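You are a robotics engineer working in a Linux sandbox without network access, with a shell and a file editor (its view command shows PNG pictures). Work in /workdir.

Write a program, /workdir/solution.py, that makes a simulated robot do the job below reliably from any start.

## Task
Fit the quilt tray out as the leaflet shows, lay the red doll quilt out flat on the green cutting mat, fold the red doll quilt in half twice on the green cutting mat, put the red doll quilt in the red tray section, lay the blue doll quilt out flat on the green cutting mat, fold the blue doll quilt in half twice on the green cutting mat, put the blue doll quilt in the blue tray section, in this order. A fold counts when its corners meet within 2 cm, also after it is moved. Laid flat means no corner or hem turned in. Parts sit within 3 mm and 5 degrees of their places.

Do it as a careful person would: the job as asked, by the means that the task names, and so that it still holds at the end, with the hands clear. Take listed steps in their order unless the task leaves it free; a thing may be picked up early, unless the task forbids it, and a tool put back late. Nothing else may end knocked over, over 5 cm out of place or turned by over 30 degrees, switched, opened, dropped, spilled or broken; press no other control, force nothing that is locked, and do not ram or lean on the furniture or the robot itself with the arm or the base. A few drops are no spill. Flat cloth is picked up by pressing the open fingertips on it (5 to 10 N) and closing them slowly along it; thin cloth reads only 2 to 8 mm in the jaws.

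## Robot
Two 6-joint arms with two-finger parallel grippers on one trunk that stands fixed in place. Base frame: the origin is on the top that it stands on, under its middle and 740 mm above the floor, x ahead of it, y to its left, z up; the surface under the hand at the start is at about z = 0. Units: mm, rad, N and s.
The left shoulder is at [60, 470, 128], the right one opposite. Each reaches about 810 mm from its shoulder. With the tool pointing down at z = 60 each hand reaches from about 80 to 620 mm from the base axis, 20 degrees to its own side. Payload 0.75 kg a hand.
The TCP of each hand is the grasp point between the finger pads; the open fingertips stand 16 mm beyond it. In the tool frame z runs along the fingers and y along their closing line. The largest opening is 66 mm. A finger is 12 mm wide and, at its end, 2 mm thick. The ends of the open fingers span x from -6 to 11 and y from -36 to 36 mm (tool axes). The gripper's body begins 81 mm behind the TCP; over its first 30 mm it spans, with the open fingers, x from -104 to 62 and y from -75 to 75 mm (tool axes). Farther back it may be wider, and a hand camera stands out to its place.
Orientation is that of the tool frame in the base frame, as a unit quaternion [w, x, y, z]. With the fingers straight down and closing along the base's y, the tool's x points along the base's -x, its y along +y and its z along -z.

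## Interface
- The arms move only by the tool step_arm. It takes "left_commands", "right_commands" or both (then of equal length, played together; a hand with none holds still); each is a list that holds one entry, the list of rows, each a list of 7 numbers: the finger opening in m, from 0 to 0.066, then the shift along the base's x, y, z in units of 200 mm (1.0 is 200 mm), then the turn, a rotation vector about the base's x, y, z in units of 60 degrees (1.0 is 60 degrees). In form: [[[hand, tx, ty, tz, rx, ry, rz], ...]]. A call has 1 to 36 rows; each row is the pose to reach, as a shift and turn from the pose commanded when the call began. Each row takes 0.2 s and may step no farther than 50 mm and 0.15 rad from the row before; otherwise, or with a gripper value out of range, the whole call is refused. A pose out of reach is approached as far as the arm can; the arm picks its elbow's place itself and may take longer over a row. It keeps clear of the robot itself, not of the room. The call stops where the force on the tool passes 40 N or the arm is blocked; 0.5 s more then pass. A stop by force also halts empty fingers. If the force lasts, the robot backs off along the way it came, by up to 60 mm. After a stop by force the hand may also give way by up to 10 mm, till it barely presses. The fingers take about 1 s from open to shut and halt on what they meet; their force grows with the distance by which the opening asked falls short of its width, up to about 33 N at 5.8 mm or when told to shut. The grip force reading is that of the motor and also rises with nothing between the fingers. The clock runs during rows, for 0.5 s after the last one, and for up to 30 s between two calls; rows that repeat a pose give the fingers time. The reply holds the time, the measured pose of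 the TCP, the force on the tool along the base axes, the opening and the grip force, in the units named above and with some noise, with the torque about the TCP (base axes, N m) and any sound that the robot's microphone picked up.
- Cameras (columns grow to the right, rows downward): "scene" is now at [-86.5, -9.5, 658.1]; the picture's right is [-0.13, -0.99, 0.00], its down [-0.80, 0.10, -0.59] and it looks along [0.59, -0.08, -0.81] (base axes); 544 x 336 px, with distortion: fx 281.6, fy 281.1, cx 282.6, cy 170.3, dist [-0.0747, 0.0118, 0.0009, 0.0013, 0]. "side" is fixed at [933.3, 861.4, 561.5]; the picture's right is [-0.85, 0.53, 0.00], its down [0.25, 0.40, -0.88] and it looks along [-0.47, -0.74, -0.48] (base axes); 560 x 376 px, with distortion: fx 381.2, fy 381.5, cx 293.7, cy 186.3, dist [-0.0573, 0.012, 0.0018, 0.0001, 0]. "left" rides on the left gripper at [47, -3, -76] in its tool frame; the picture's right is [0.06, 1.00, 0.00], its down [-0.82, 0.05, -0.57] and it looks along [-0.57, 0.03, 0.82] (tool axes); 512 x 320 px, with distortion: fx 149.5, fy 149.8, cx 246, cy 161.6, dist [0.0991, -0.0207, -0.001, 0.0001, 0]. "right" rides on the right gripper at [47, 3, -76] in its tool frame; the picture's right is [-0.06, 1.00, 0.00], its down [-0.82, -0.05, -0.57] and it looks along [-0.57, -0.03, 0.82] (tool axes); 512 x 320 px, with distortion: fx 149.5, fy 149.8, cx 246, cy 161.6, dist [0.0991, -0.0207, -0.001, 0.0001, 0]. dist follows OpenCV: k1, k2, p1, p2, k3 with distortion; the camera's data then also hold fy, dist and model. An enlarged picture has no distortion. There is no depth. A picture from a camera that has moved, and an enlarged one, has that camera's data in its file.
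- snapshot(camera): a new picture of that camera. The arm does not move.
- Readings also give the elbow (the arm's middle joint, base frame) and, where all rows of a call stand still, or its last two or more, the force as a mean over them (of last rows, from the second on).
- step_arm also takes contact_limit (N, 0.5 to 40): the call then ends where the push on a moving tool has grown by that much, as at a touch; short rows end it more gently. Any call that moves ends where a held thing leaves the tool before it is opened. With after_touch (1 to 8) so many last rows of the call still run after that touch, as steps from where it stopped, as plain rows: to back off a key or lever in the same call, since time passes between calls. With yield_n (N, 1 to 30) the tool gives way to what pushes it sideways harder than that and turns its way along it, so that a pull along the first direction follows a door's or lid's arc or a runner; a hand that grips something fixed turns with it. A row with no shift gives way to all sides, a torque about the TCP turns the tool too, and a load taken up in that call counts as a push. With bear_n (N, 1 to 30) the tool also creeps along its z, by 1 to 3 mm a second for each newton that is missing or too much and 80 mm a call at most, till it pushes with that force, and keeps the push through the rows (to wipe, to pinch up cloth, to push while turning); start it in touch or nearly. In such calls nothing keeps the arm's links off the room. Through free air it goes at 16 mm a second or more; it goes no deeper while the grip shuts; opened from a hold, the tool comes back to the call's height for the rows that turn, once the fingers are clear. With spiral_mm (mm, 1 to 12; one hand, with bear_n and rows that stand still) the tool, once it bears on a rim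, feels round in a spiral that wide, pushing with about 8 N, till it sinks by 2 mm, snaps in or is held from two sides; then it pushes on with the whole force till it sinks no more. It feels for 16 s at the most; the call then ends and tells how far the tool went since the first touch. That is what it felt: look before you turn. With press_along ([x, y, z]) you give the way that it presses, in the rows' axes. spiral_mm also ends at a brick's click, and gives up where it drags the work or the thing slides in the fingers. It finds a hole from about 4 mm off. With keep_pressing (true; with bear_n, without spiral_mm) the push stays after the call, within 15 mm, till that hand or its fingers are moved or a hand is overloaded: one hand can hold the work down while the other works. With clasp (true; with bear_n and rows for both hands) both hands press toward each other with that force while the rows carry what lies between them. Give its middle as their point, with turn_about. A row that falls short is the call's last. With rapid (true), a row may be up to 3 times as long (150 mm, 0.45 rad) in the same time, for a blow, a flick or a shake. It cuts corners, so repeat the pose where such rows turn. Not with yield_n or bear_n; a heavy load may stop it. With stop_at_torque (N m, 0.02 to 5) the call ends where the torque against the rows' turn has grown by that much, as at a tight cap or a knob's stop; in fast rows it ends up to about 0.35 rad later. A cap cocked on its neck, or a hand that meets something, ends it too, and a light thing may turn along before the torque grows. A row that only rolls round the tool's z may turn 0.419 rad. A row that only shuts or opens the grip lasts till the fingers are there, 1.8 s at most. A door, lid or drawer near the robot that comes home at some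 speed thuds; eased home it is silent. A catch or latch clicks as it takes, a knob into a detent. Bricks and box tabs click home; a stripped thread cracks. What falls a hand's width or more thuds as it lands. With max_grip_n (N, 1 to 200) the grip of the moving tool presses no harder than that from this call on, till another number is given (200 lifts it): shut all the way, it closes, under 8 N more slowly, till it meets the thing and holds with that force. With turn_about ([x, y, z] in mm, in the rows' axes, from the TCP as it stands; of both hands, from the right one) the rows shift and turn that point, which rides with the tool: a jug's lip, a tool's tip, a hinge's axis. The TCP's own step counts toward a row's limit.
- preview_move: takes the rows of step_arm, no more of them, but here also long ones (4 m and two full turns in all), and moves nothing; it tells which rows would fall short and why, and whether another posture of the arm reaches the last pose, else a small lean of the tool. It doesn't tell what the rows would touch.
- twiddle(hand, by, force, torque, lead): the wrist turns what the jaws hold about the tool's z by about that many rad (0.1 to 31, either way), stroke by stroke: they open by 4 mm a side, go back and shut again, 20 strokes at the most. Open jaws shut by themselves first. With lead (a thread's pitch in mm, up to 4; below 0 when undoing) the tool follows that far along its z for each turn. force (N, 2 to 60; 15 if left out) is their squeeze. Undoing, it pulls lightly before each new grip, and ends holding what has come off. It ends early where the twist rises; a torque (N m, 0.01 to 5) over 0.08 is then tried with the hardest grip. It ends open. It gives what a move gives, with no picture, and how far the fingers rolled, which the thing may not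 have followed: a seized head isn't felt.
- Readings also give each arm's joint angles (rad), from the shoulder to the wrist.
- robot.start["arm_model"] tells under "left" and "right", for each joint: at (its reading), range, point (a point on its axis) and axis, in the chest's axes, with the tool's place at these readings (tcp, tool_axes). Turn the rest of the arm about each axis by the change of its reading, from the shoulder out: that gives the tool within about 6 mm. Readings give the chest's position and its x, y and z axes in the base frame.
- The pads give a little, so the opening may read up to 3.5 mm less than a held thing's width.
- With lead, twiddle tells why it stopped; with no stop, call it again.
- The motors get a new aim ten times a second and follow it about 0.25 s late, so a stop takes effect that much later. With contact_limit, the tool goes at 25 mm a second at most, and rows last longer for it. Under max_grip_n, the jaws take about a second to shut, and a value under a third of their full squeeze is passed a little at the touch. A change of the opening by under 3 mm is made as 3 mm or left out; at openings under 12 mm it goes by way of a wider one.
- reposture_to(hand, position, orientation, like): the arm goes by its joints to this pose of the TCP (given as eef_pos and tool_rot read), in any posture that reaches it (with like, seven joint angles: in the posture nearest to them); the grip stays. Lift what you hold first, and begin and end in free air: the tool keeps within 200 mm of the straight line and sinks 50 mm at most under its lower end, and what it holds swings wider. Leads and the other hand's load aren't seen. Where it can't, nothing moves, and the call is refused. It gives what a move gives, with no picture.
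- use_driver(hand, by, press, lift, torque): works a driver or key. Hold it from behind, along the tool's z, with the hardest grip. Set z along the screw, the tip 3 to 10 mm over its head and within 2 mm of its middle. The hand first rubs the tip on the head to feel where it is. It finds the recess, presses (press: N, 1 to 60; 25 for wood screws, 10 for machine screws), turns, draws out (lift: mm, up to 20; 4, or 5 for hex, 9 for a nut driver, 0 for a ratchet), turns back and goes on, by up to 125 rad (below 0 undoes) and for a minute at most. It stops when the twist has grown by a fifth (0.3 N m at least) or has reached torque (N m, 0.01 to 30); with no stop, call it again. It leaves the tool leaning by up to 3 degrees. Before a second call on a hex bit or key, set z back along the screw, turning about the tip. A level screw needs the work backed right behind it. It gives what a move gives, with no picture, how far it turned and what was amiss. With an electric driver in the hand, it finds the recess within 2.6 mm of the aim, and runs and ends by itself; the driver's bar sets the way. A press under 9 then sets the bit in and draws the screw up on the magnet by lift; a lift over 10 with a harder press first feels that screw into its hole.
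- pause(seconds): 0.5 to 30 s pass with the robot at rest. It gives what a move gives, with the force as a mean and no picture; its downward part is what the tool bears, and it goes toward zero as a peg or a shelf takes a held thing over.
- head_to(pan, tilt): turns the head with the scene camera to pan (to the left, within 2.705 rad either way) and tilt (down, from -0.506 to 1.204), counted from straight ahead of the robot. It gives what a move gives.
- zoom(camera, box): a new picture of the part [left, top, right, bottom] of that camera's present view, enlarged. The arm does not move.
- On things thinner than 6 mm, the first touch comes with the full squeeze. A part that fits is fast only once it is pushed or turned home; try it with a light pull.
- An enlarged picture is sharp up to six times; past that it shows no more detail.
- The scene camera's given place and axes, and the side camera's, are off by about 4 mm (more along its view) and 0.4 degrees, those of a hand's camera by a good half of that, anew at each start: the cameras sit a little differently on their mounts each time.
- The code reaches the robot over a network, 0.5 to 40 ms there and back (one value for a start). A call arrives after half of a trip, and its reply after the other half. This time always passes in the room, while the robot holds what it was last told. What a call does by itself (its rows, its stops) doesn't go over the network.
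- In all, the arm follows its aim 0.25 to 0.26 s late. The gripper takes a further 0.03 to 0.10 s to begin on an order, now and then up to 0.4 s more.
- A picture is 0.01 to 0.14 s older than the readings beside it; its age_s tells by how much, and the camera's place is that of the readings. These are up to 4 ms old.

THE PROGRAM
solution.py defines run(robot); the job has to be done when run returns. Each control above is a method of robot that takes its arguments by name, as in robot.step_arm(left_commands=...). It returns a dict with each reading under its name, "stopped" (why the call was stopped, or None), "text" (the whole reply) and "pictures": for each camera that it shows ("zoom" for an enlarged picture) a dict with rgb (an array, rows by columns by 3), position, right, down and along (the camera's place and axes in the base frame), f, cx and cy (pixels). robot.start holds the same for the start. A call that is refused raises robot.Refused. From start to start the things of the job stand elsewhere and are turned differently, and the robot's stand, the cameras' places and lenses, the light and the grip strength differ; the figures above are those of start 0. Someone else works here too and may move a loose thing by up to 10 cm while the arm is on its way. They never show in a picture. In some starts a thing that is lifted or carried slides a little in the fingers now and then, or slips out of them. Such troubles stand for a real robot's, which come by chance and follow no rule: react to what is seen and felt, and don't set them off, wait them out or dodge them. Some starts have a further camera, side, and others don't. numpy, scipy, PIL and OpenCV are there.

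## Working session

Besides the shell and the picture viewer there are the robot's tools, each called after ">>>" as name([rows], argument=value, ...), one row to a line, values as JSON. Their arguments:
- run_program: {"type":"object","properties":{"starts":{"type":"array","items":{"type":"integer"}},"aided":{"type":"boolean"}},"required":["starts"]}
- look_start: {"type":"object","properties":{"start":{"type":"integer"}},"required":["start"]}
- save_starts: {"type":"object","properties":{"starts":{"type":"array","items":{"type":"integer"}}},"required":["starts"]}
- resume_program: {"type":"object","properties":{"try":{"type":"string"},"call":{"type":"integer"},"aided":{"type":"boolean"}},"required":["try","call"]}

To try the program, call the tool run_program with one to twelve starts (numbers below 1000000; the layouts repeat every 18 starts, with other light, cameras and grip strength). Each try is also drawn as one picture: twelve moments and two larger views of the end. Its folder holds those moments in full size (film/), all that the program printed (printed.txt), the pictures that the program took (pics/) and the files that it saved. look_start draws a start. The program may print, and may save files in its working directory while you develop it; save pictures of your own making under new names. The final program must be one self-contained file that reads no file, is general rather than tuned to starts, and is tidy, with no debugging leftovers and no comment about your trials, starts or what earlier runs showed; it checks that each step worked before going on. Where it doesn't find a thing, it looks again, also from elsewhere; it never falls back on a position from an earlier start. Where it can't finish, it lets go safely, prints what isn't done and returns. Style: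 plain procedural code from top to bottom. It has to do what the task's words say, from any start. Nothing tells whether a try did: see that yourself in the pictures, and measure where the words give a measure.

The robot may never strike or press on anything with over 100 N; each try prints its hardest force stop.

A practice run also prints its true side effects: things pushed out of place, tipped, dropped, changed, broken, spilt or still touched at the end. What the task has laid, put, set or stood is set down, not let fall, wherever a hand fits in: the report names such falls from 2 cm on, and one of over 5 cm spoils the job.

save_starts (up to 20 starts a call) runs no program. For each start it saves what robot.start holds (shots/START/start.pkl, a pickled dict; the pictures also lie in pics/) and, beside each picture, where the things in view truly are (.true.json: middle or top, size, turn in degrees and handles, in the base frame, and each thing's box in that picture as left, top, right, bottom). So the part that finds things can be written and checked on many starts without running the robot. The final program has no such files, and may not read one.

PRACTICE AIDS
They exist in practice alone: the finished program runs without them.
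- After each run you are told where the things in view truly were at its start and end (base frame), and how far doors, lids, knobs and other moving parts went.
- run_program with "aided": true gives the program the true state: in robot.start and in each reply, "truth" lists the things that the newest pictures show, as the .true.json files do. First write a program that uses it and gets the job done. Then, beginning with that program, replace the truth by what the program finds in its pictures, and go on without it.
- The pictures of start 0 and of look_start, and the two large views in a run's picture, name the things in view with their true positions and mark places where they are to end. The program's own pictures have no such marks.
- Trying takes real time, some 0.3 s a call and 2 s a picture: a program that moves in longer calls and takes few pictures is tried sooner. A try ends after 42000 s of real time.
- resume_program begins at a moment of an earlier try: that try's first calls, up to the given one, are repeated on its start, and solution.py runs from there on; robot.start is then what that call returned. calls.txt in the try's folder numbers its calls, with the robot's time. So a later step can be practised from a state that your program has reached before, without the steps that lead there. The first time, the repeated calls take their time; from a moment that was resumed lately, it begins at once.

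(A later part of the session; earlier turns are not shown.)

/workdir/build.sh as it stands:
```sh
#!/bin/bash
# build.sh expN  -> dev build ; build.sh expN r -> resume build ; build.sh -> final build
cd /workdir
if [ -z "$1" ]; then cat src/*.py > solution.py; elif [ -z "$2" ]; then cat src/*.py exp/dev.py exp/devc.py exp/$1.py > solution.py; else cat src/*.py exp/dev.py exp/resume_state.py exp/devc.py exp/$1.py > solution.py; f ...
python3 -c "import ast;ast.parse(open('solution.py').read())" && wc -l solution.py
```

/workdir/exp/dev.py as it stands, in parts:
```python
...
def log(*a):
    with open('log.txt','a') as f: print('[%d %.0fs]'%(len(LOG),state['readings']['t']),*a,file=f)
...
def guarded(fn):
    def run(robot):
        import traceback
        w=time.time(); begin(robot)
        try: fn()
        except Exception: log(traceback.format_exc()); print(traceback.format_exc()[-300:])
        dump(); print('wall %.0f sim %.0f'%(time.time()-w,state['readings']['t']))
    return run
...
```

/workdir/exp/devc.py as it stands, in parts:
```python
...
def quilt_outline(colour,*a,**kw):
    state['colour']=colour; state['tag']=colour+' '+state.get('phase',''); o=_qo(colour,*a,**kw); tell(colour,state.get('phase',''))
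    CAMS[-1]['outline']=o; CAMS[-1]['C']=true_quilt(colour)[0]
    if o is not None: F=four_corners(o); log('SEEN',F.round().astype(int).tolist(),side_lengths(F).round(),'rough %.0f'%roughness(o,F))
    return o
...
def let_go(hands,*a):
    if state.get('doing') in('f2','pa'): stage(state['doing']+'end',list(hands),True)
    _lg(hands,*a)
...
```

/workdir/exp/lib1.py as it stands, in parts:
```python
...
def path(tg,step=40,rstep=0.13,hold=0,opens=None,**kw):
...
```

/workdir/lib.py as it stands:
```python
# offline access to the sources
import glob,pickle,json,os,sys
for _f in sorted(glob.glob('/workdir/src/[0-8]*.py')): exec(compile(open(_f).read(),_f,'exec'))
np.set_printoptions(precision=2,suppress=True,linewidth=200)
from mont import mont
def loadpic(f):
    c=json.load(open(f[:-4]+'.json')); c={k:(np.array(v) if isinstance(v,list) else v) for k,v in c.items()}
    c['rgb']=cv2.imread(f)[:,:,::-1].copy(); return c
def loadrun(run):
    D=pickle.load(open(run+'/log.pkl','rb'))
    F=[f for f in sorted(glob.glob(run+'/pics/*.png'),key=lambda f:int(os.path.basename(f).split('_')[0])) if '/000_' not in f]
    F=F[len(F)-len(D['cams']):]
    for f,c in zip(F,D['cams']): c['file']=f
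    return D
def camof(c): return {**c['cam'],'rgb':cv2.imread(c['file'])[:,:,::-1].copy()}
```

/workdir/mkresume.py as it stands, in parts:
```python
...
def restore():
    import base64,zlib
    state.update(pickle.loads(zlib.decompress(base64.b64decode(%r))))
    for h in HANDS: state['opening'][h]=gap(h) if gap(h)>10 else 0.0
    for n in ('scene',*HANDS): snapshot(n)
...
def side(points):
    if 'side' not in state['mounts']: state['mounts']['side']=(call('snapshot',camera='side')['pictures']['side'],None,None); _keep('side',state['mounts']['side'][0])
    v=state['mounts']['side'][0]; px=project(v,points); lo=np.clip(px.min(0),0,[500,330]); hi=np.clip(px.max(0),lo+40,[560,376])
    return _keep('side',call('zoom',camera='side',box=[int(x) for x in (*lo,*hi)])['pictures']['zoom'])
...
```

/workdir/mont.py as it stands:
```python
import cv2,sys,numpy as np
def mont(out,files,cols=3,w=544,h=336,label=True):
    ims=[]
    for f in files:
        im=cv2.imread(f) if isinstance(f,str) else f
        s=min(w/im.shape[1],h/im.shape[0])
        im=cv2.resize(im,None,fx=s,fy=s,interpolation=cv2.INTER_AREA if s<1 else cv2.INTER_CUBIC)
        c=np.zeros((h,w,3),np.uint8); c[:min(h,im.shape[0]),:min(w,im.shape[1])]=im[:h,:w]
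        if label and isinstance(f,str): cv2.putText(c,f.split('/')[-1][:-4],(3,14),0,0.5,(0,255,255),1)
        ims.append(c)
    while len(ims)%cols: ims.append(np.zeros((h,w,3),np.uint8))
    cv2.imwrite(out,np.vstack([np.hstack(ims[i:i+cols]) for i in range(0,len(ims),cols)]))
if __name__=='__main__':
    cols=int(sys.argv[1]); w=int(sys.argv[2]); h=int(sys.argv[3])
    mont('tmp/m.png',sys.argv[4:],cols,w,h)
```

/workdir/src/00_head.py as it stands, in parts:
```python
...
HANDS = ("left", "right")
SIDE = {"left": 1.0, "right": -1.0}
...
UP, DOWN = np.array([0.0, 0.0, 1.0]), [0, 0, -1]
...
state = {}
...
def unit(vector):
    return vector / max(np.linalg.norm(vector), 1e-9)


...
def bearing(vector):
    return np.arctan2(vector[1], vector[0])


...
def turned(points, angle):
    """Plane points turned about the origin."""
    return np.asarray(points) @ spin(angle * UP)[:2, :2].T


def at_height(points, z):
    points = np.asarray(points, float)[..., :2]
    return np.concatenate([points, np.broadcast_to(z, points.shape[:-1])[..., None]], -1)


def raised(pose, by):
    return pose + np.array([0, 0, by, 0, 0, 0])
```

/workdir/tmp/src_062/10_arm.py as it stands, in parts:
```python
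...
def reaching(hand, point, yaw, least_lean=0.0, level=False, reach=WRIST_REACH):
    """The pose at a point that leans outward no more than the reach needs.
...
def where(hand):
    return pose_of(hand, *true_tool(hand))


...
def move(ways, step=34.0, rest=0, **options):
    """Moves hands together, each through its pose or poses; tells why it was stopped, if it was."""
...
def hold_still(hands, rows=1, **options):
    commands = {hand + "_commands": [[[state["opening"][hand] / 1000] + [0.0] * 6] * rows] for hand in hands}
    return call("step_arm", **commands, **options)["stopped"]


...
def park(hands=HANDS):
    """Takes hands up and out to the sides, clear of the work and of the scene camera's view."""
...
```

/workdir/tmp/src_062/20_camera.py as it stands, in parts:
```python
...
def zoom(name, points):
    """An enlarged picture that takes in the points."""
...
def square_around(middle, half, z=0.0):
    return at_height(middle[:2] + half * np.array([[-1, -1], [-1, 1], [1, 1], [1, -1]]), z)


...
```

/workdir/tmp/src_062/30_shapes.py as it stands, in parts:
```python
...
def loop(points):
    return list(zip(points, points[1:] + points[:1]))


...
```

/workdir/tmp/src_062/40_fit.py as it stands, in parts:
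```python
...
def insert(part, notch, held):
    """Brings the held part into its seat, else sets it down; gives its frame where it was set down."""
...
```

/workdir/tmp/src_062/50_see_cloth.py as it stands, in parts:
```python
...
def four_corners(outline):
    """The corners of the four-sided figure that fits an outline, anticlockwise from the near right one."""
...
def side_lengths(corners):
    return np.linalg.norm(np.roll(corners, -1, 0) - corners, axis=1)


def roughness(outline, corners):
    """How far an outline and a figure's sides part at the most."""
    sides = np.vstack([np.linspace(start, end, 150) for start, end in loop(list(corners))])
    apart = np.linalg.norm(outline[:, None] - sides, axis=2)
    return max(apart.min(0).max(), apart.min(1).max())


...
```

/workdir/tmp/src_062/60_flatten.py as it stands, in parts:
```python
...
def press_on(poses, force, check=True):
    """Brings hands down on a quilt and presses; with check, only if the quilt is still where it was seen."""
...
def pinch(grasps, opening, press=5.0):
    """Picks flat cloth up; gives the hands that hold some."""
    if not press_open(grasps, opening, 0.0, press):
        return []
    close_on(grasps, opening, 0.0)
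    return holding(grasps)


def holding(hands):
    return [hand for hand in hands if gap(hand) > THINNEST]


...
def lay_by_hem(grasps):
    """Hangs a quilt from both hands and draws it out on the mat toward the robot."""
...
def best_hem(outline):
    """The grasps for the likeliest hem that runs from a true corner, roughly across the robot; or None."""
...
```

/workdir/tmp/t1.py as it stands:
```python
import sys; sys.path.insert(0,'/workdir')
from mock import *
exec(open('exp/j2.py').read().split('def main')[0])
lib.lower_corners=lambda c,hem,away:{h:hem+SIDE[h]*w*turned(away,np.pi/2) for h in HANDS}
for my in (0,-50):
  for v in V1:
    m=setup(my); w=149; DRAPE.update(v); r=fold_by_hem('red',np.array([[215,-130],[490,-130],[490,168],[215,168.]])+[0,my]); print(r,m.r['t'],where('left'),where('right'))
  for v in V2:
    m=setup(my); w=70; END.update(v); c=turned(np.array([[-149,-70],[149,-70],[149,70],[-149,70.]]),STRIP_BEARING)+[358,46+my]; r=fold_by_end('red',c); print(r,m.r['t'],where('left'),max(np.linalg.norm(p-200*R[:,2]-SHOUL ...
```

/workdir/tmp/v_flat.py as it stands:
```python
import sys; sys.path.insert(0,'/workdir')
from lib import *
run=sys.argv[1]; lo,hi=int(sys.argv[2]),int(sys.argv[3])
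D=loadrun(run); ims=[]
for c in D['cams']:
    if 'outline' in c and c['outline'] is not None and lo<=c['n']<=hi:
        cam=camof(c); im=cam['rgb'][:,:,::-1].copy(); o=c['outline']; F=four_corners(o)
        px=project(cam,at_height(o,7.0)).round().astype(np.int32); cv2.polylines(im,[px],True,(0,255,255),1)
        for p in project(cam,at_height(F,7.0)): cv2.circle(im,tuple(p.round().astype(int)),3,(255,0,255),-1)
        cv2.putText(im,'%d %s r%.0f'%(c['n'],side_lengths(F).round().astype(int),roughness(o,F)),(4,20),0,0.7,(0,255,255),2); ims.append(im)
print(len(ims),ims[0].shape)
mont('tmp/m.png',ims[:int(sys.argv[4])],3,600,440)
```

View /workdir/tmp/m.png

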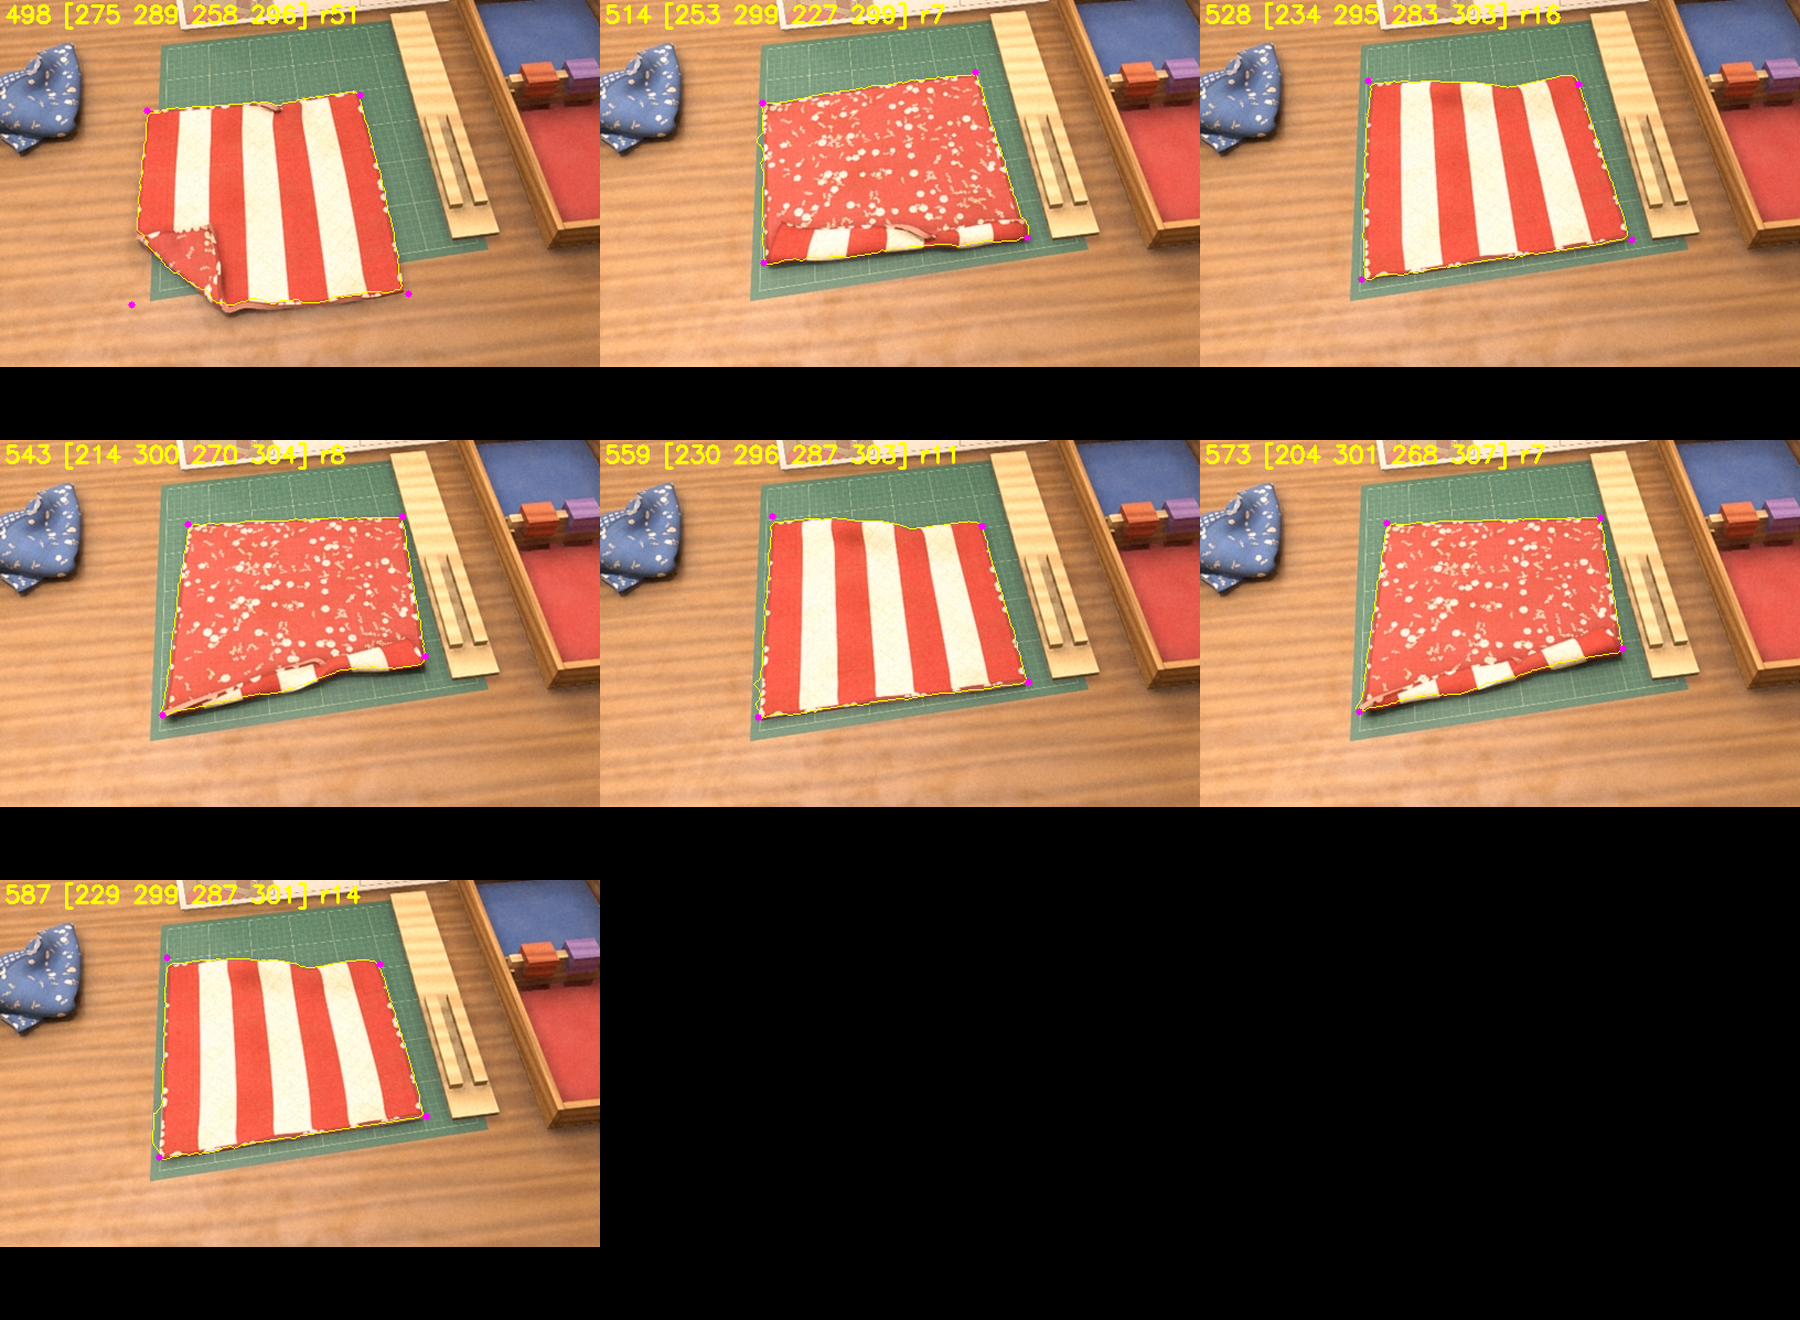

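```bash
cd /workdir && python3 tmp/v_flat.py runs/063_start81 100 250 9; ls exp | tr '\n' ' '; ls *.py *.sh
```

```text
8 (333, 544, 3)
_h.py a1.py a2.py cl.py cl2.py cl3.py dev.py devc.py e1.py e10.py e10_.py e11.py e11_.py e12.py e12_.py e13.py e13_.py e14.py e14_.py e15.py e15_.py e16.py e16_.py e17.py e17_.py e18.py e18_.py e19.py e19_.py e2.py e20.py e20_.py e21.py e21_.py e3.py e4.py e5.py e6.py e7.py e7_.py e8.py e8_.py e9.py e9_.py f1.py f2.py f3.py f4.py f4lib.py f5.py f6.py g1.py g1_.py g2.py gfold.py h1.py h2.py h3.py hfold.py i1.py i2.py i3.py j1.py j2.py k1.py k2.py k3.py k4.py k5.py lib0.py lib1.py resume_state.py an1.py
an2.py
an3.py
an4.py
an5.py
an6.py
an7.py
an8.py
an9.py
build.sh
cam.py
cols.py
cols2.py
dims.py
fric.py
fric2.py
fric3.py
ik.py
kin.py
lag.py
lib.py
lu.py
maps.py
matfit.py
mk.sh
mkresume.py
mock.py
mont.py
show.py
shows.py
solution.py
stages.py
summ.py
tfit.py
tfit2.py
tips.py
var.sh
```

View /workdir/tmp/m.png

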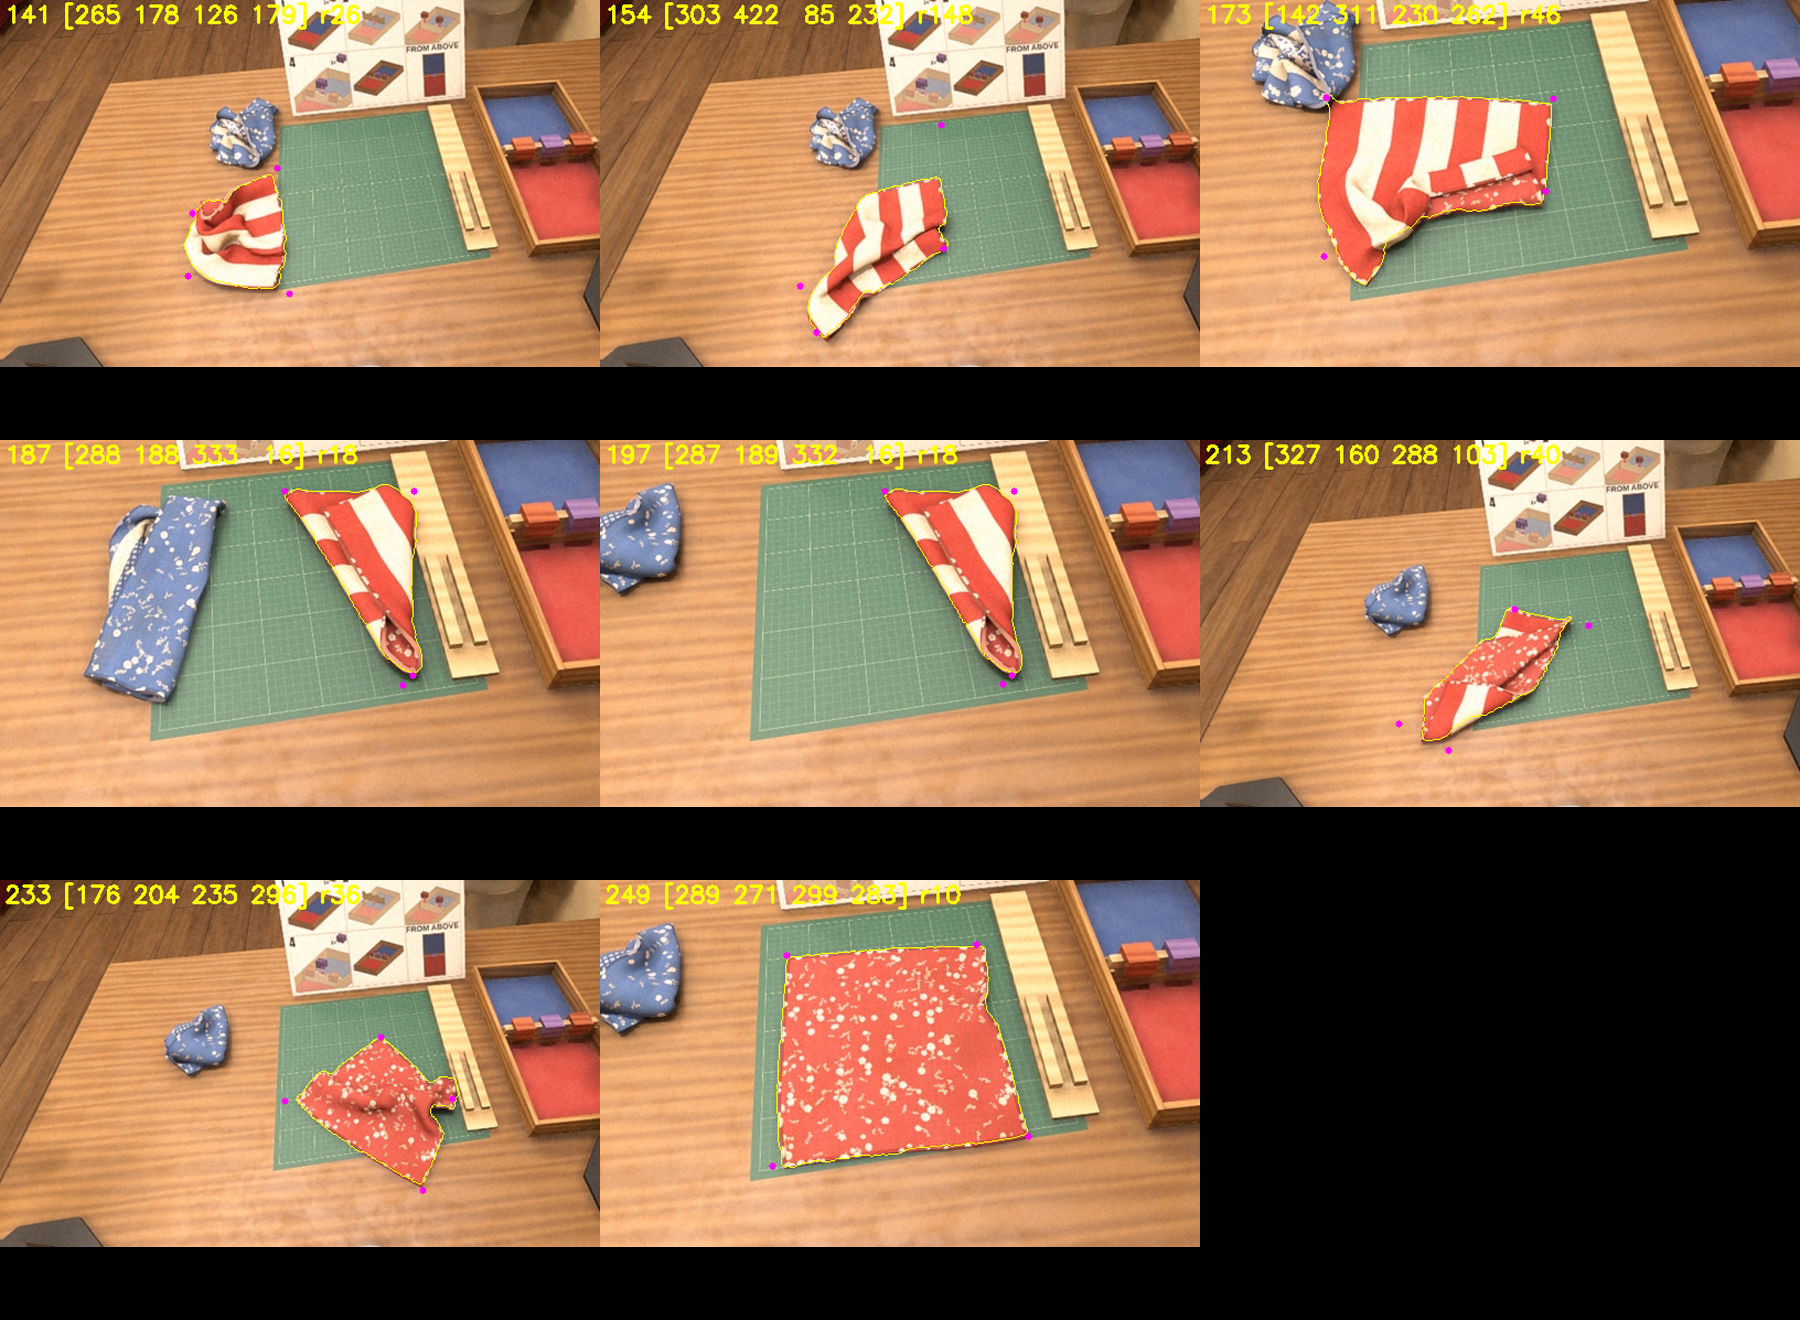

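```bash
cd /workdir && cat mkresume.py; for f in k2 k3 k4 k5; do echo "--- $f"; cat exp/$f.py; done; sed -n 245,252p runs/063_start81/calls.txt | cut -c1-200; grep -n "def zoom" -A22 src/20_camera.py; grep -n "def begin" -A25 src/20_camera.py
```

```text
# mkresume.py run -> exp/resume_state.py (calibration of that run, for resume_program)
import sys,pickle,base64,zlib
st=pickle.load(open(sys.argv[1]+'/log.pkl','rb'))['state']
keep={k:st[k] for k in st if k in ('offsets','fingers','doubt','mat','scene error','mat colour','tray','divider','fitted','off','backdrop','fixtures','true mat','tried','let go at')}
if 'fingers' not in keep:
    from lib import *
    D=loadrun(sys.argv[1]); keep['fingers']={}
    for h in HANDS:
        cs=[c for c in D['cams'] if c['name']==h][:6]; r={}
        for x in D['log'][:cs[-1]['n']]: r.update(x['r'])
        state['readings']=r; P=[loadpic(c['file']) for c in cs]; keep['fingers'][h]=finger_offset([p['rgb'] for p in P],P[-1],*read_tool(h))
print(keep['fingers'])
if 'backdrop' in keep: keep['backdrop']=keep['backdrop'].astype('float16').round(1)
open('exp/resume_state.py','w').write('''
def restore():
    import base64,zlib
    state.update(pickle.loads(zlib.decompress(base64.b64decode(%r))))
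    for h in HANDS: state['opening'][h]=gap(h) if gap(h)>10 else 0.0
    for n in ('scene',*HANDS): snapshot(n)
_begin=begin
def begin(robot):
    class R: start={**robot.start,'pictures':{h:None for h in HANDS}}
    _begin(R); state['robot']=robot
def side(points):
    if 'side' not in state['mounts']: state['mounts']['side']=(call('snapshot',camera='side')['pictures']['side'],None,None); _keep('side',state['mounts']['side'][0])
    v=state['mounts']['side'][0]; px=project(v,points); lo=np.clip(px.min(0),0,[500,330]); hi=np.clip(px.max(0),lo+40,[560,376])
    return _keep('side',call('zoom',camera='side',box=[int(x) for x in (*lo,*hi)])['pictures']['zoom'])
'''%base64.b64encode(zlib.compress(pickle.dumps(keep))))
--- k2
def main():
    calibrate(); fit_out_tray()
run=guarded(main)
--- k3
PLAN={255.0: ('red', None), 293.1: ('blue', None), 269.8: ('red', None), 298.8: ('blue', None), 286.3: ('red', None), 243.0: ('blue', None), 299.9: ('red', 1), 287.3: ('blue', 1), 273.3: ('red', 2), 286.2: ('blue', 3), 260.1: ('red', 4), 287.8: ('blue', 2)}
# turn a flat quilt; forced failures of the stow, and the recovery
_mv=move
def move(ways,**kw):
    w=ways.get('right')
    if state.get('doing')=='pa' and state.get('drop') is not None and isinstance(w,list) and len(w)==7:
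        k=state.pop('drop'); _mv({'right':w[:k]},**kw); grip(['right'],40.0); grip(['right'],0.0); log('FORCED DROP',k); return 'dropped'
    return _mv(ways,**kw)
def parts(tag):
    zoom('scene',extent(TRAY,state['tray'],30))
    log('PARTS',tag,[(t['name'][:7],t['centre'],t['yaw'],t['tilt']) for t in state['readings'].get('truth',[]) if 'centre' in t and 'doll' not in t['name']])
def main():
    global lies_in_section
    calibrate(); fit_out_tray(); note_backdrop(); parts('fitted')
    plan=PLAN[round(state['robot'].start['pictures']['scene']['f'],1)]; colour,drop=plan; log('PLAN',plan)
    c=lay_flat(colour)
    if not any(e['kind']=='slide' for e in state['events']):
        slide(c,1,state['mat'][:2]+[-13,22],np.pi/2-bearing(axes_of(c)[0])); c=lay_flat(colour)
    for attempt in range(3):
        if fold_twice(colour,c,3+3*attempt): break
        c=lay_flat(colour)
    state['drop']=drop
    _li=lies_in_section
    def lies_in_section(*a): r=_li(*a); tell(colour,'stowed'); parts('stowed'); return False
    put_away(colour); park(); parts('fetched')
    o=seek_quilt(colour); g=best_hem(o)
    lay_by_hem(g) if g else lay_by_corner(o)
    seek_quilt(colour); parts('end')
run=guarded(main)
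--- k4
def main():
    state['fingers']={h:np.zeros(3) for h in HANDS}
    def show(t,h): log(t,h,np.round(state['readings'][h+'_joint angles'],2).tolist(),state['readings'][h+'_eef_pos'])
    for hand,p in (('right',(505,-100,345)),('left',(505,120,345))):
        pose=reaching(hand,np.array(p,float),SIDE[hand]*-1.57,0.3,reach=580); move({hand:pose},rest=2); show('at',hand)
        for k in range(12):
            out=np.r_[unit(where(hand)[:3]-216*tool_axes(where(hand))[:,2]-SHOULDER[hand]),0,0,0]
            d=(30,45,20,35)[k%4]
            call('step_arm',**{hand+'_commands':[rows_along(hand,[where(hand)+out*s*d for s in (0,0.5,1,1)])]}); show('out',hand)
            if state['readings'][hand+'_joint angles'][3]<0.17: break
            if k%4==3: move({hand:pose})
        park([hand]); show('parked',hand)
run=guarded(main)
--- k5
# the blue quilt is first shoved into the work area
noted('move_aside')
def main():
    calibrate(); state['fitted'], state['play'], state['scene shift'] = [], np.eye(4), np.zeros(3); find_tray(); note_backdrop()
    quilt_outline('red'); log('UNDISTURBED', move_aside('blue'))
    quilt_outline('blue'); mask=state['last look'][2]; point=table_cells().reshape(-1,2)[np.argmax(ndimage.distance_transform_edt(mask))]
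    by=np.array([(-50,-95),(-70,-130),(-100,-170)][variant(3)]); log('BY',by)
    if pinch({'left':(reaching('left',at_height(point,0),outward('left',point)),np.zeros(2))},48.0,press=6.0):
        move({'left':[reaching('left',at_height(p,z),outward('left',p)) for p,z in ((point,40),(point+by,40))]},step=20)
    let_go(['left'],WIDE_OPEN); quilt_outline('blue')
    global CAP
    CAP=330
    lay_flat('red'); quilt_outline('blue')
run=guarded(main)
245 439.5 s step_arm
246 440.7 s step_arm
247 442.2 s step_arm
248 447.4 s step_arm
249 447.5 s zoom
250 452.1 s step_arm
251 452.1 s zoom
252 453.8 s step_arm
66:def zoom(name, points):
67-    """An enlarged picture that takes in the points."""
68-    view = present_view(name)
69-    size = np.array(view["rgb"].shape[1::-1])
70-    pixels = project(view, points)
71-    low = np.clip(pixels.min(0), 0, size - 40)
72-    high = np.clip(pixels.max(0), low + 40, size)
73-    reply = call("zoom", camera=name, box=[int(value) for value in (*low, *high)])
74-    return corrected(name, reply["pictures"]["zoom"])
75-
76-
77-def from_above(camera, low, high, z=0.0, scale=1.0):
78-    """A level patch of the room as a map: rows run along x, columns along y."""
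79-    grid = np.stack(np.meshgrid(np.arange(low[0], high[0], scale), np.arange(low[1], high[1], scale),
80-                                indexing="ij"), -1)
81-    pixels = project(camera, at_height(grid, z)).astype(np.float32)
82-    return cv2.remap(np.ascontiguousarray(camera["rgb"]), pixels[..., 0], pixels[..., 1], cv2.INTER_LINEAR)
83-
84-
85-def hue_mask(rgb, hues, least_saturation, least_value=50, blur=1.0):
86-    """The pixels whose hue (in degrees) lies in a range."""
87-    hsv = cv2.cvtColor(cv2.GaussianBlur(np.ascontiguousarray(rgb), (0, 0), blur), cv2.COLOR_RGB2HSV_FULL)
88-    inside = (hsv[..., 0] * (360 / 256) - hues[0]) % 360 <= hues[1] - hues[0]
266:def begin(robot):
267-    start = robot.start
268-    state.clear()
269-    state.update(robot=robot, readings=dict(start),
270-                 opening={hand: WIDE_OPEN for hand in HANDS}, slack={hand: np.zeros(6) for hand in HANDS},
271-                 offsets={hand: np.zeros(18) for hand in HANDS}, doubt={hand: np.eye(18) for hand in HANDS})
272-    state["mat colour"], state["fingers"] = {}, {hand: np.zeros(3) for hand in HANDS}
273-    state["mounts"] = {hand: (start["pictures"][hand], *read_tool(hand)) for hand in HANDS}
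274-
```

```bash
cd /workdir && python3 mkresume.py runs/063_start81 && cat > exp/tlib.py <<'E'
def notch(outline):
    F=four_corners(outline); best=(-1,None,None)
    for a,b in loop(list(F)):
        u=unit(b-a); n=turned(u,np.pi/2); s=(outline-a)@u; d=(outline-a)@n
        ok=(s>30)&(s<np.linalg.norm(b-a)-30)&(abs(d)<40)
        i=np.argmax(np.where(ok,d,-99))
        if d[i]>best[0]: best=(d[i],outline[i],n)
    log('NOTCH',*best); return best
def closeup(p):
    zoom('scene',square_around(p,60)); side(square_around(p,60))
def check(p=None):
    o=quilt_outline('red'); d,q,n=notch(o); closeup(q if p is None else p); print('sides',side_lengths(four_corners(o)).round(),'rough %.1f notch %.1f'%(roughness(o,four_corners(o)),d)); return o,q,n
E
cat > exp/t1_.py <<'E'
def main():
    restore(); state['tried']=[]
    o,p,n=check()
    lay_by_hem(best_hem(o)); o,p,n=check()
    hand='right'
    move({hand:reaching(hand,at_height(p-[30,0],60),0.0)}); zoom(hand,square_around(p,50)); park()
    pose=reaching(hand,at_height(p+14*n,0),bearing(n)-np.pi/2)
    pinch({hand:(pose,n)},38.0); move({hand:raised(where(hand),25)},step=10); closeup(p); move({hand:raised(where(hand),-22)},step=10); let_go([hand]); check(p)
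run=guarded(main)
E
cat exp/tlib.py exp/t1_.py > exp/t1.py; ./build.sh t1 r
```

```text
{'left': array([-0.11460045, -1.85646519,  0.75492358]), 'right': array([-0.56870593,  2.29738388, -1.40385729])}
2181 solution.py
```

>>> resume_program(try="063_start81", call=249)

```text
start 81: the program ran to its end; ended at 507 s after 42 calls; force stops 0; side effects: none; picture: runs/064_start81/film.png
truly, at the start (base frame, mm): oak quilt tray middle [380.0, -418.0, 25.0], turned -92.0 degrees; tray divider middle [306.0, -229.0, 36.0], turned -2.0 degrees; cedar block middle [436.0, -234.0, 24.0], turned -2.0 degrees; lavender block middle [496.0, -236.0, 24.0], turned -2.0 degrees; cedar block middle [556.0, -238.0, 24.0], turned -2.0 degrees; red doll quilt middle [298.0, 218.0, 20.0], its own corners [[296.0, 214.0, 3.0], [377.0, 276.0, 10.0], [418.0, 149.0, 22.0], [221.0, 128.0, 3.0]], 35% lying open; green cutting mat top [380.0, -50.0, 0.0], turned -90.0 degrees; red tray section top [276.0, -414.0, 6.0], turned -92.0 degrees; blue doll quilt middle [548.0, 211.0, 22.0], its own corners [[460.0, 215.0, 3.0], [576.0, 277.0, 3.0], [668.0, 195.0, 9.0], [546.0, 214.0, 74.0]], 28% lying open; blue tray section top [484.0, -422.0, 6.0], turned -92.0 degrees; fittings holder middle [391.0, -232.0, 10.0], turned -92.0 degrees
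truly, at the end (base frame, mm): oak quilt tray middle [379.0, -419.0, 25.0], turned -92.0 degrees; tray divider middle [378.0, -420.0, 34.0], turned 88.0 degrees; cedar block middle [380.0, -360.0, 54.0], turned -2.0 degrees; lavender block middle [378.0, -419.0, 54.0], turned -2.0 degrees; cedar block middle [376.0, -480.0, 54.0], turned -2.0 degrees; red doll quilt middle [336.0, -24.0, 4.0], its own corners [[474.0, -171.0, 4.0], [197.0, -158.0, 11.0], [192.0, 119.0, 3.0], [486.0, 104.0, 6.0]], 98% lying open; green cutting mat top [380.0, -50.0, 0.0], turned -90.0 degrees; red tray section top [275.0, -415.0, 6.0], turned -92.0 degrees; blue doll quilt middle [478.0, 301.0, 23.0], its own corners [[487.0, 309.0, 3.0], [506.0, 316.0, 25.0], [568.0, 305.0, 7.0], [489.0, 371.0, 19.0]], 20% lying open; blue tray section top [482.0, -423.0, 6.0], turned -92.0 degrees; fittings holder middle [391.0, -234.0, 10.0], turned -91.0 degrees
sides [288. 273. 299. 282.] rough 9.9 notch 9.9
sides [289. 277. 299. 277.] rough 8.8 notch 8.8
sides [287. 279. 299. 271.] rough 13.0 notch 13.0
wall 102 sim 507
```

```bash
cd /workdir && ls runs/064_start81/pics/*.png | xargs -n1 basename | tr '\n' ' '; grep -E 'PINCH|NOTCH|pic' runs/064_start81/log.txt | cut -c1-150; python3 - <<'E'
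from lib import *
D=loadrun('runs/064_start81')
fs=[c['file'] for c in D['cams']][3:]
mont('tmp/m.png',fs,4,480,340)
E
```

```text
290_zoom.png 291_scene.png 292_left.png 293_right.png 294_zoom.png 295_zoom.png 296_side.png 297_zoom.png 299_zoom.png 313_zoom.png 314_zoom.png 315_zoom.png 317_zoom.png 320_zoom.png 325_zoom.png 326_zoom.png 332_zoom.png 333_zoom.png 334_zoom.png [1 448s]   pic 0 scene
[2 448s]   pic 1 left
[3 448s]   pic 2 right
[4 448s]   pic 3 scene
[4 448s] NOTCH 9.863026306751186 [ 366.3 -157.7] [0. 1.]
[5 448s]   pic 4 scene
[6 448s]   pic 5 side
[7 448s]   pic 6 side
[9 452s]   pic 7 scene
[12 458s] PINCH {'left': ('(459.2 80.7 0.0 | -95.5 -0.0 -0.0)', 8.3), 'right': ('(436.7 -153.5 0.0 | 84.5 0.0 0.0)', 5.5)}
[22 483s]   pic 8 scene
[22 483s] NOTCH 8.790293262916324 [ 296.2 -148.7] [0.1 1. ]
[23 483s]   pic 9 scene
[24 483s]   pic 10 side
[26 486s]   pic 11 right
[29 492s]   pic 12 scene
[32 498s] PINCH {'right': ('(297.0 -134.7 0.0 | -3.6 0.0 0.0)', 6.8)}
[34 499s]   pic 13 scene
[35 499s]   pic 14 side
[40 507s]   pic 15 scene
[40 507s] NOTCH 13.00169069481261 [ 293.9 -142.7] [0.1 1. ]
[41 507s]   pic 16 scene
[42 507s]   pic 17 side
```

View /workdir/tmp/m.png

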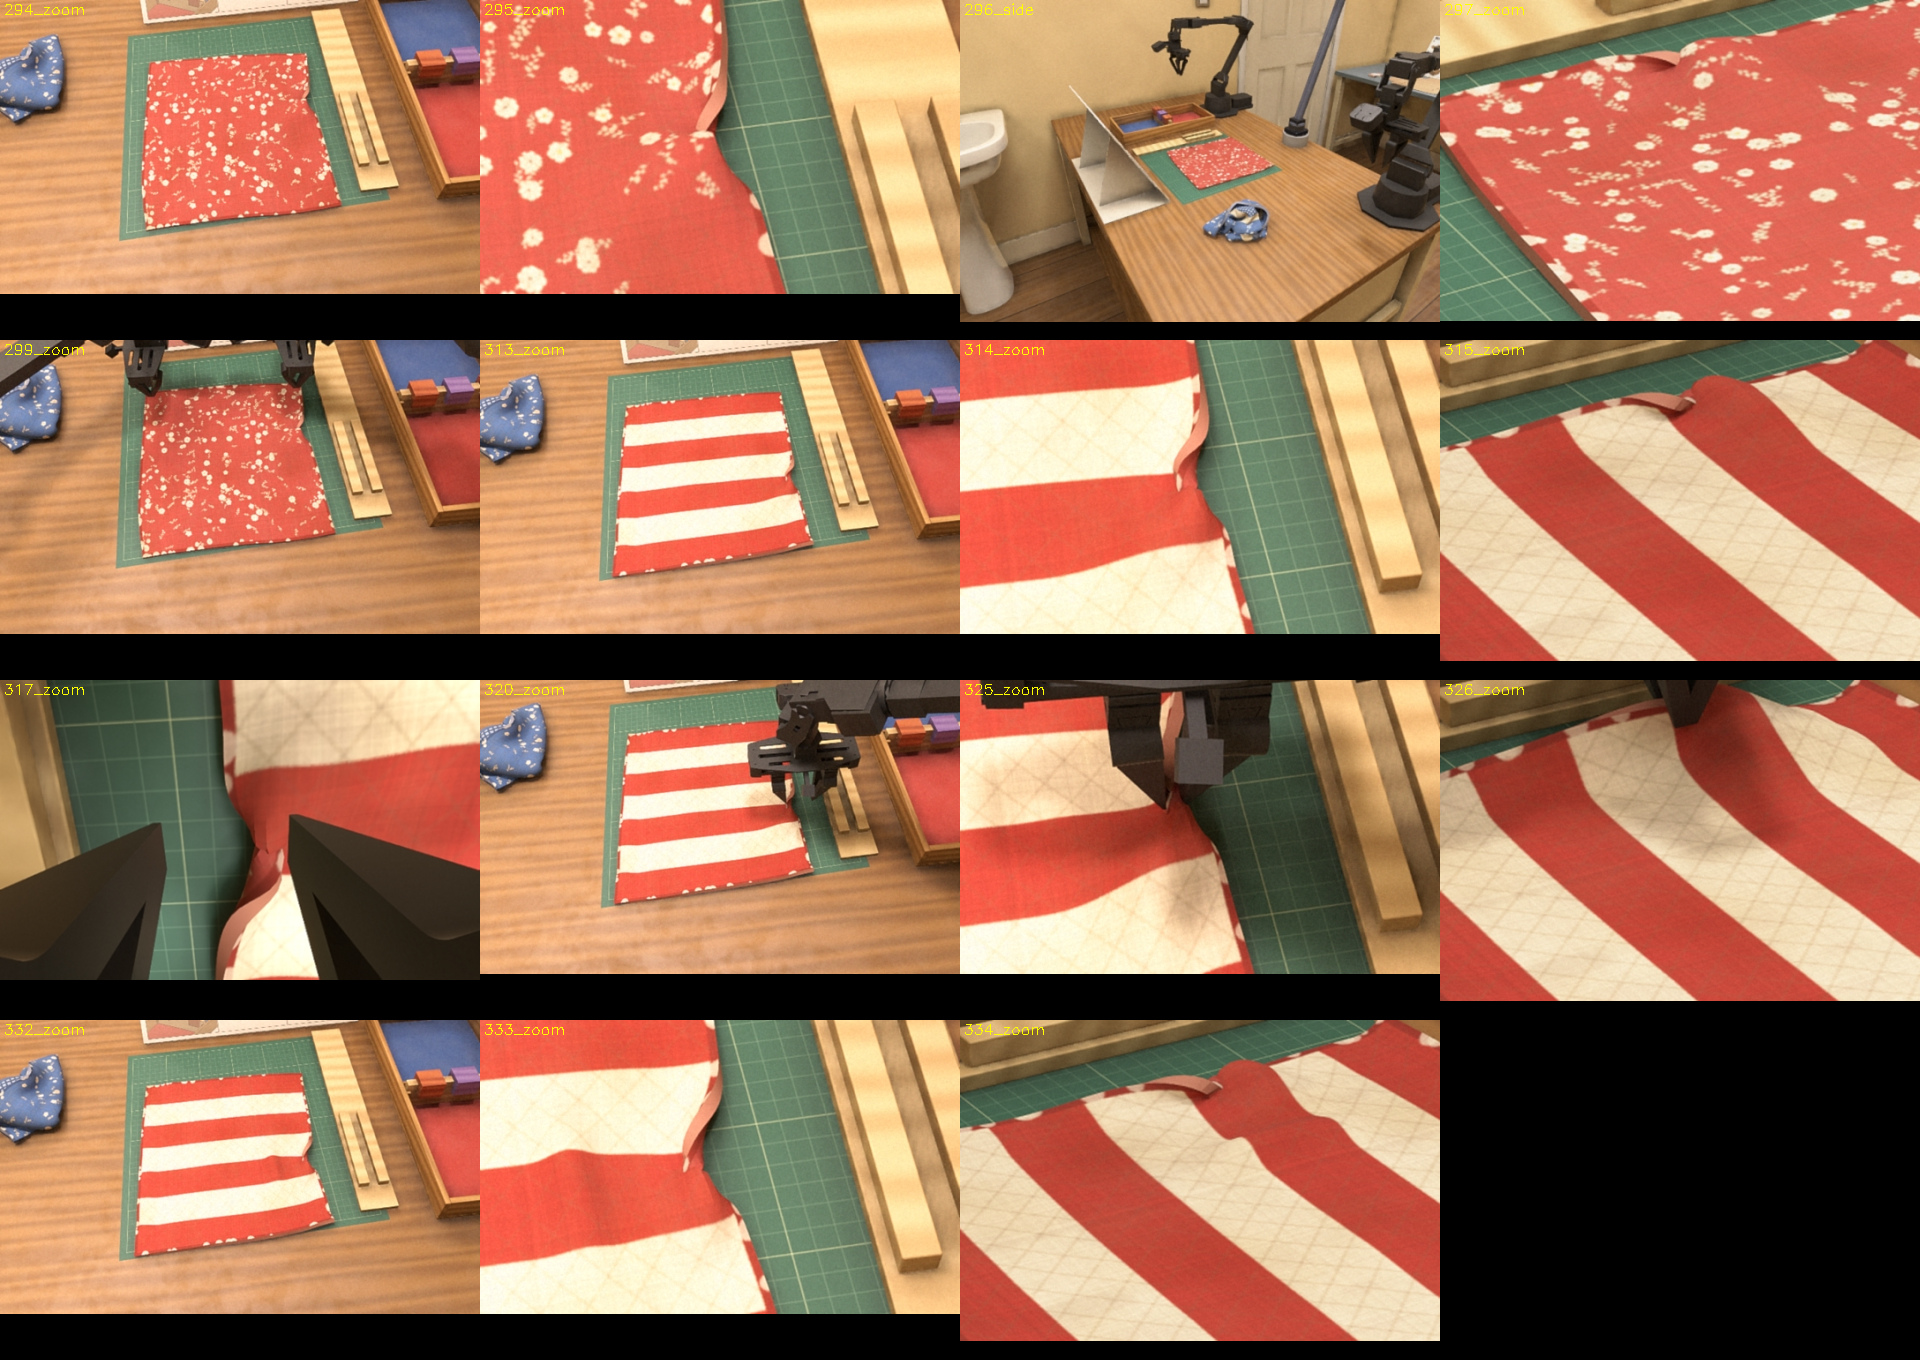

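```bash
cd /workdir && cat >> exp/tlib.py <<'E'
def cured(o): return roughness(o,four_corners(o))<7.5 and min(side_lengths(four_corners(o)))>268
def pull(hands,way,total,step=3):
    for _ in range(int(total/step)):
        s=move({h:where(h)+np.r_[SIDE[h]*way*(step+6),0,0,0,0] for h in hands},step=4)
        if s or len(holding(hands))<2: break
E
cat > exp/t2_.py <<'E'
def main():
    restore(); state['tried']=[]
    o,p,n=check(); hand='right'; u=turned(n,np.pi/2)
    # squeeze it from both sides along the hem
    pinch({hand:(reaching(hand,at_height(p+8*n,0),bearing(n)),np.zeros(2))},48.0,press=6.0); move({hand:raised(where(hand),25)},step=10); closeup(p); move({hand:raised(where(hand),-22)},step=10); let_go([hand]); o,p,n=check(p)
    if cured(o): return
    # press hard and wipe outward
    state['opening'][hand]=0.0
    press_on({hand:reaching(hand,at_height(p+8*n,0),bearing(n)-np.pi/2)},25.0); hold_still([hand],rows=15,bear_n=25.0,press_along=DOWN); closeup(p)
    move({hand:[where(hand)+np.r_[k*u,0,0,0,0] for k in (10,-10,0)]},step=4,bear_n=25.0,press_along=DOWN)
    move({hand:raised(where(hand),50)}); o,p,n=check(p)
    if cured(o): return
    # pull across
    F=four_corners(o); far=p+n*240
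    pinch({'right':(reaching('right',at_height(p+16*n,0),bearing(n)-np.pi/2),n),'left':(reaching('left',at_height(far,0),bearing(n)-np.pi/2),-n)},38.0)
    move({h:raised(where(h),25) for h in HANDS},step=10)
    for k in range(4):
        s=move({h:where(h)+np.r_[SIDE[h]*n*(8+5*k),0,0,0,0] for h in HANDS},step=4); closeup(p)
        if s or len(holding(HANDS))<2: break
    move({h:raised(where(h),-15) for h in HANDS},step=10); let_go(HANDS); o,p,n=check(p)
run=guarded(main)
E
cat exp/tlib.py exp/t2_.py > exp/t2.py; ./build.sh t2 r; cat > tmp/v_run.py <<'E'
import sys; sys.path.insert(0,'/workdir')
from lib import *
D=loadrun(sys.argv[1])
fs=[c['file'] for c in D['cams'] if c['name']!='side' or len(sys.argv)>3][int(sys.argv[2]):]
mont('tmp/m.png',fs,5,380,240); print(len(fs))
E
```

```text
2198 solution.py
```

>>> resume_program(try="063_start81", call=249)

```text
start 81: the program ran to its end; ended at 512 s after 61 calls; force stops 0; side effects: none; picture: runs/065_start81/film.png
truly, at the start (base frame, mm): oak quilt tray middle [380.0, -418.0, 25.0], turned -92.0 degrees; tray divider middle [306.0, -229.0, 36.0], turned -2.0 degrees; cedar block middle [436.0, -234.0, 24.0], turned -2.0 degrees; lavender block middle [496.0, -236.0, 24.0], turned -2.0 degrees; cedar block middle [556.0, -238.0, 24.0], turned -2.0 degrees; red doll quilt middle [298.0, 218.0, 20.0], its own corners [[296.0, 214.0, 3.0], [377.0, 276.0, 10.0], [418.0, 149.0, 22.0], [221.0, 128.0, 3.0]], 35% lying open; green cutting mat top [380.0, -50.0, 0.0], turned -90.0 degrees; red tray section top [276.0, -414.0, 6.0], turned -92.0 degrees; blue doll quilt middle [548.0, 211.0, 22.0], its own corners [[460.0, 215.0, 3.0], [576.0, 277.0, 3.0], [668.0, 195.0, 9.0], [546.0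, 214.0, 74.0]], 28% lying open; blue tray section top [484.0, -422.0, 6.0], turned -92.0 degrees; fittings holder middle [391.0, -232.0, 10.0], turned -92.0 degrees
truly, at the end (base frame, mm): oak quilt tray middle [379.0, -419.0, 25.0], turned -92.0 degrees; tray divider middle [378.0, -420.0, 34.0], turned 88.0 degrees; cedar block middle [380.0, -360.0, 54.0], turned -2.0 degrees; lavender block middle [378.0, -419.0, 54.0], turned -2.0 degrees; cedar block middle [376.0, -480.0, 54.0], turned -2.0 degrees; red doll quilt middle [334.0, 36.0, 6.0], its own corners [[231.0, -123.0, 3.0], [388.0, -99.0, 3.0], [476.0, 154.0, 4.0], [197.0, 149.0, 3.0]], 79% lying open; green cutting mat top [380.0, -50.0, 0.0], turned -90.0 degrees; red tray section top [275.0, -415.0, 6.0], turned -92.0 degrees; blue doll quilt middle [478.0, 301.0, 23.0], its own corners [[487.0, 309.0, 3.0], [506.0, 316.0, 25.0], [568.0, 305.0, 7.0], [489.0, 371.0, 19.0]], 20% lying open; blue tray section top [482.0, -423.0, 6.0], turned -92.0 degrees; fittings holder middle [391.0, -234.0, 10.0], turned -91.0 degrees
sides [288. 272. 299. 282.] rough 9.8 notch 9.8
sides [267. 267. 304. 285.] rough 12.2 notch 9.1
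sides [271. 264. 303. 287.] rough 14.8 notch 12.9
sides [242. 235. 289. 282.] rough 32.0 notch 32.0
wall 148 sim 512
```

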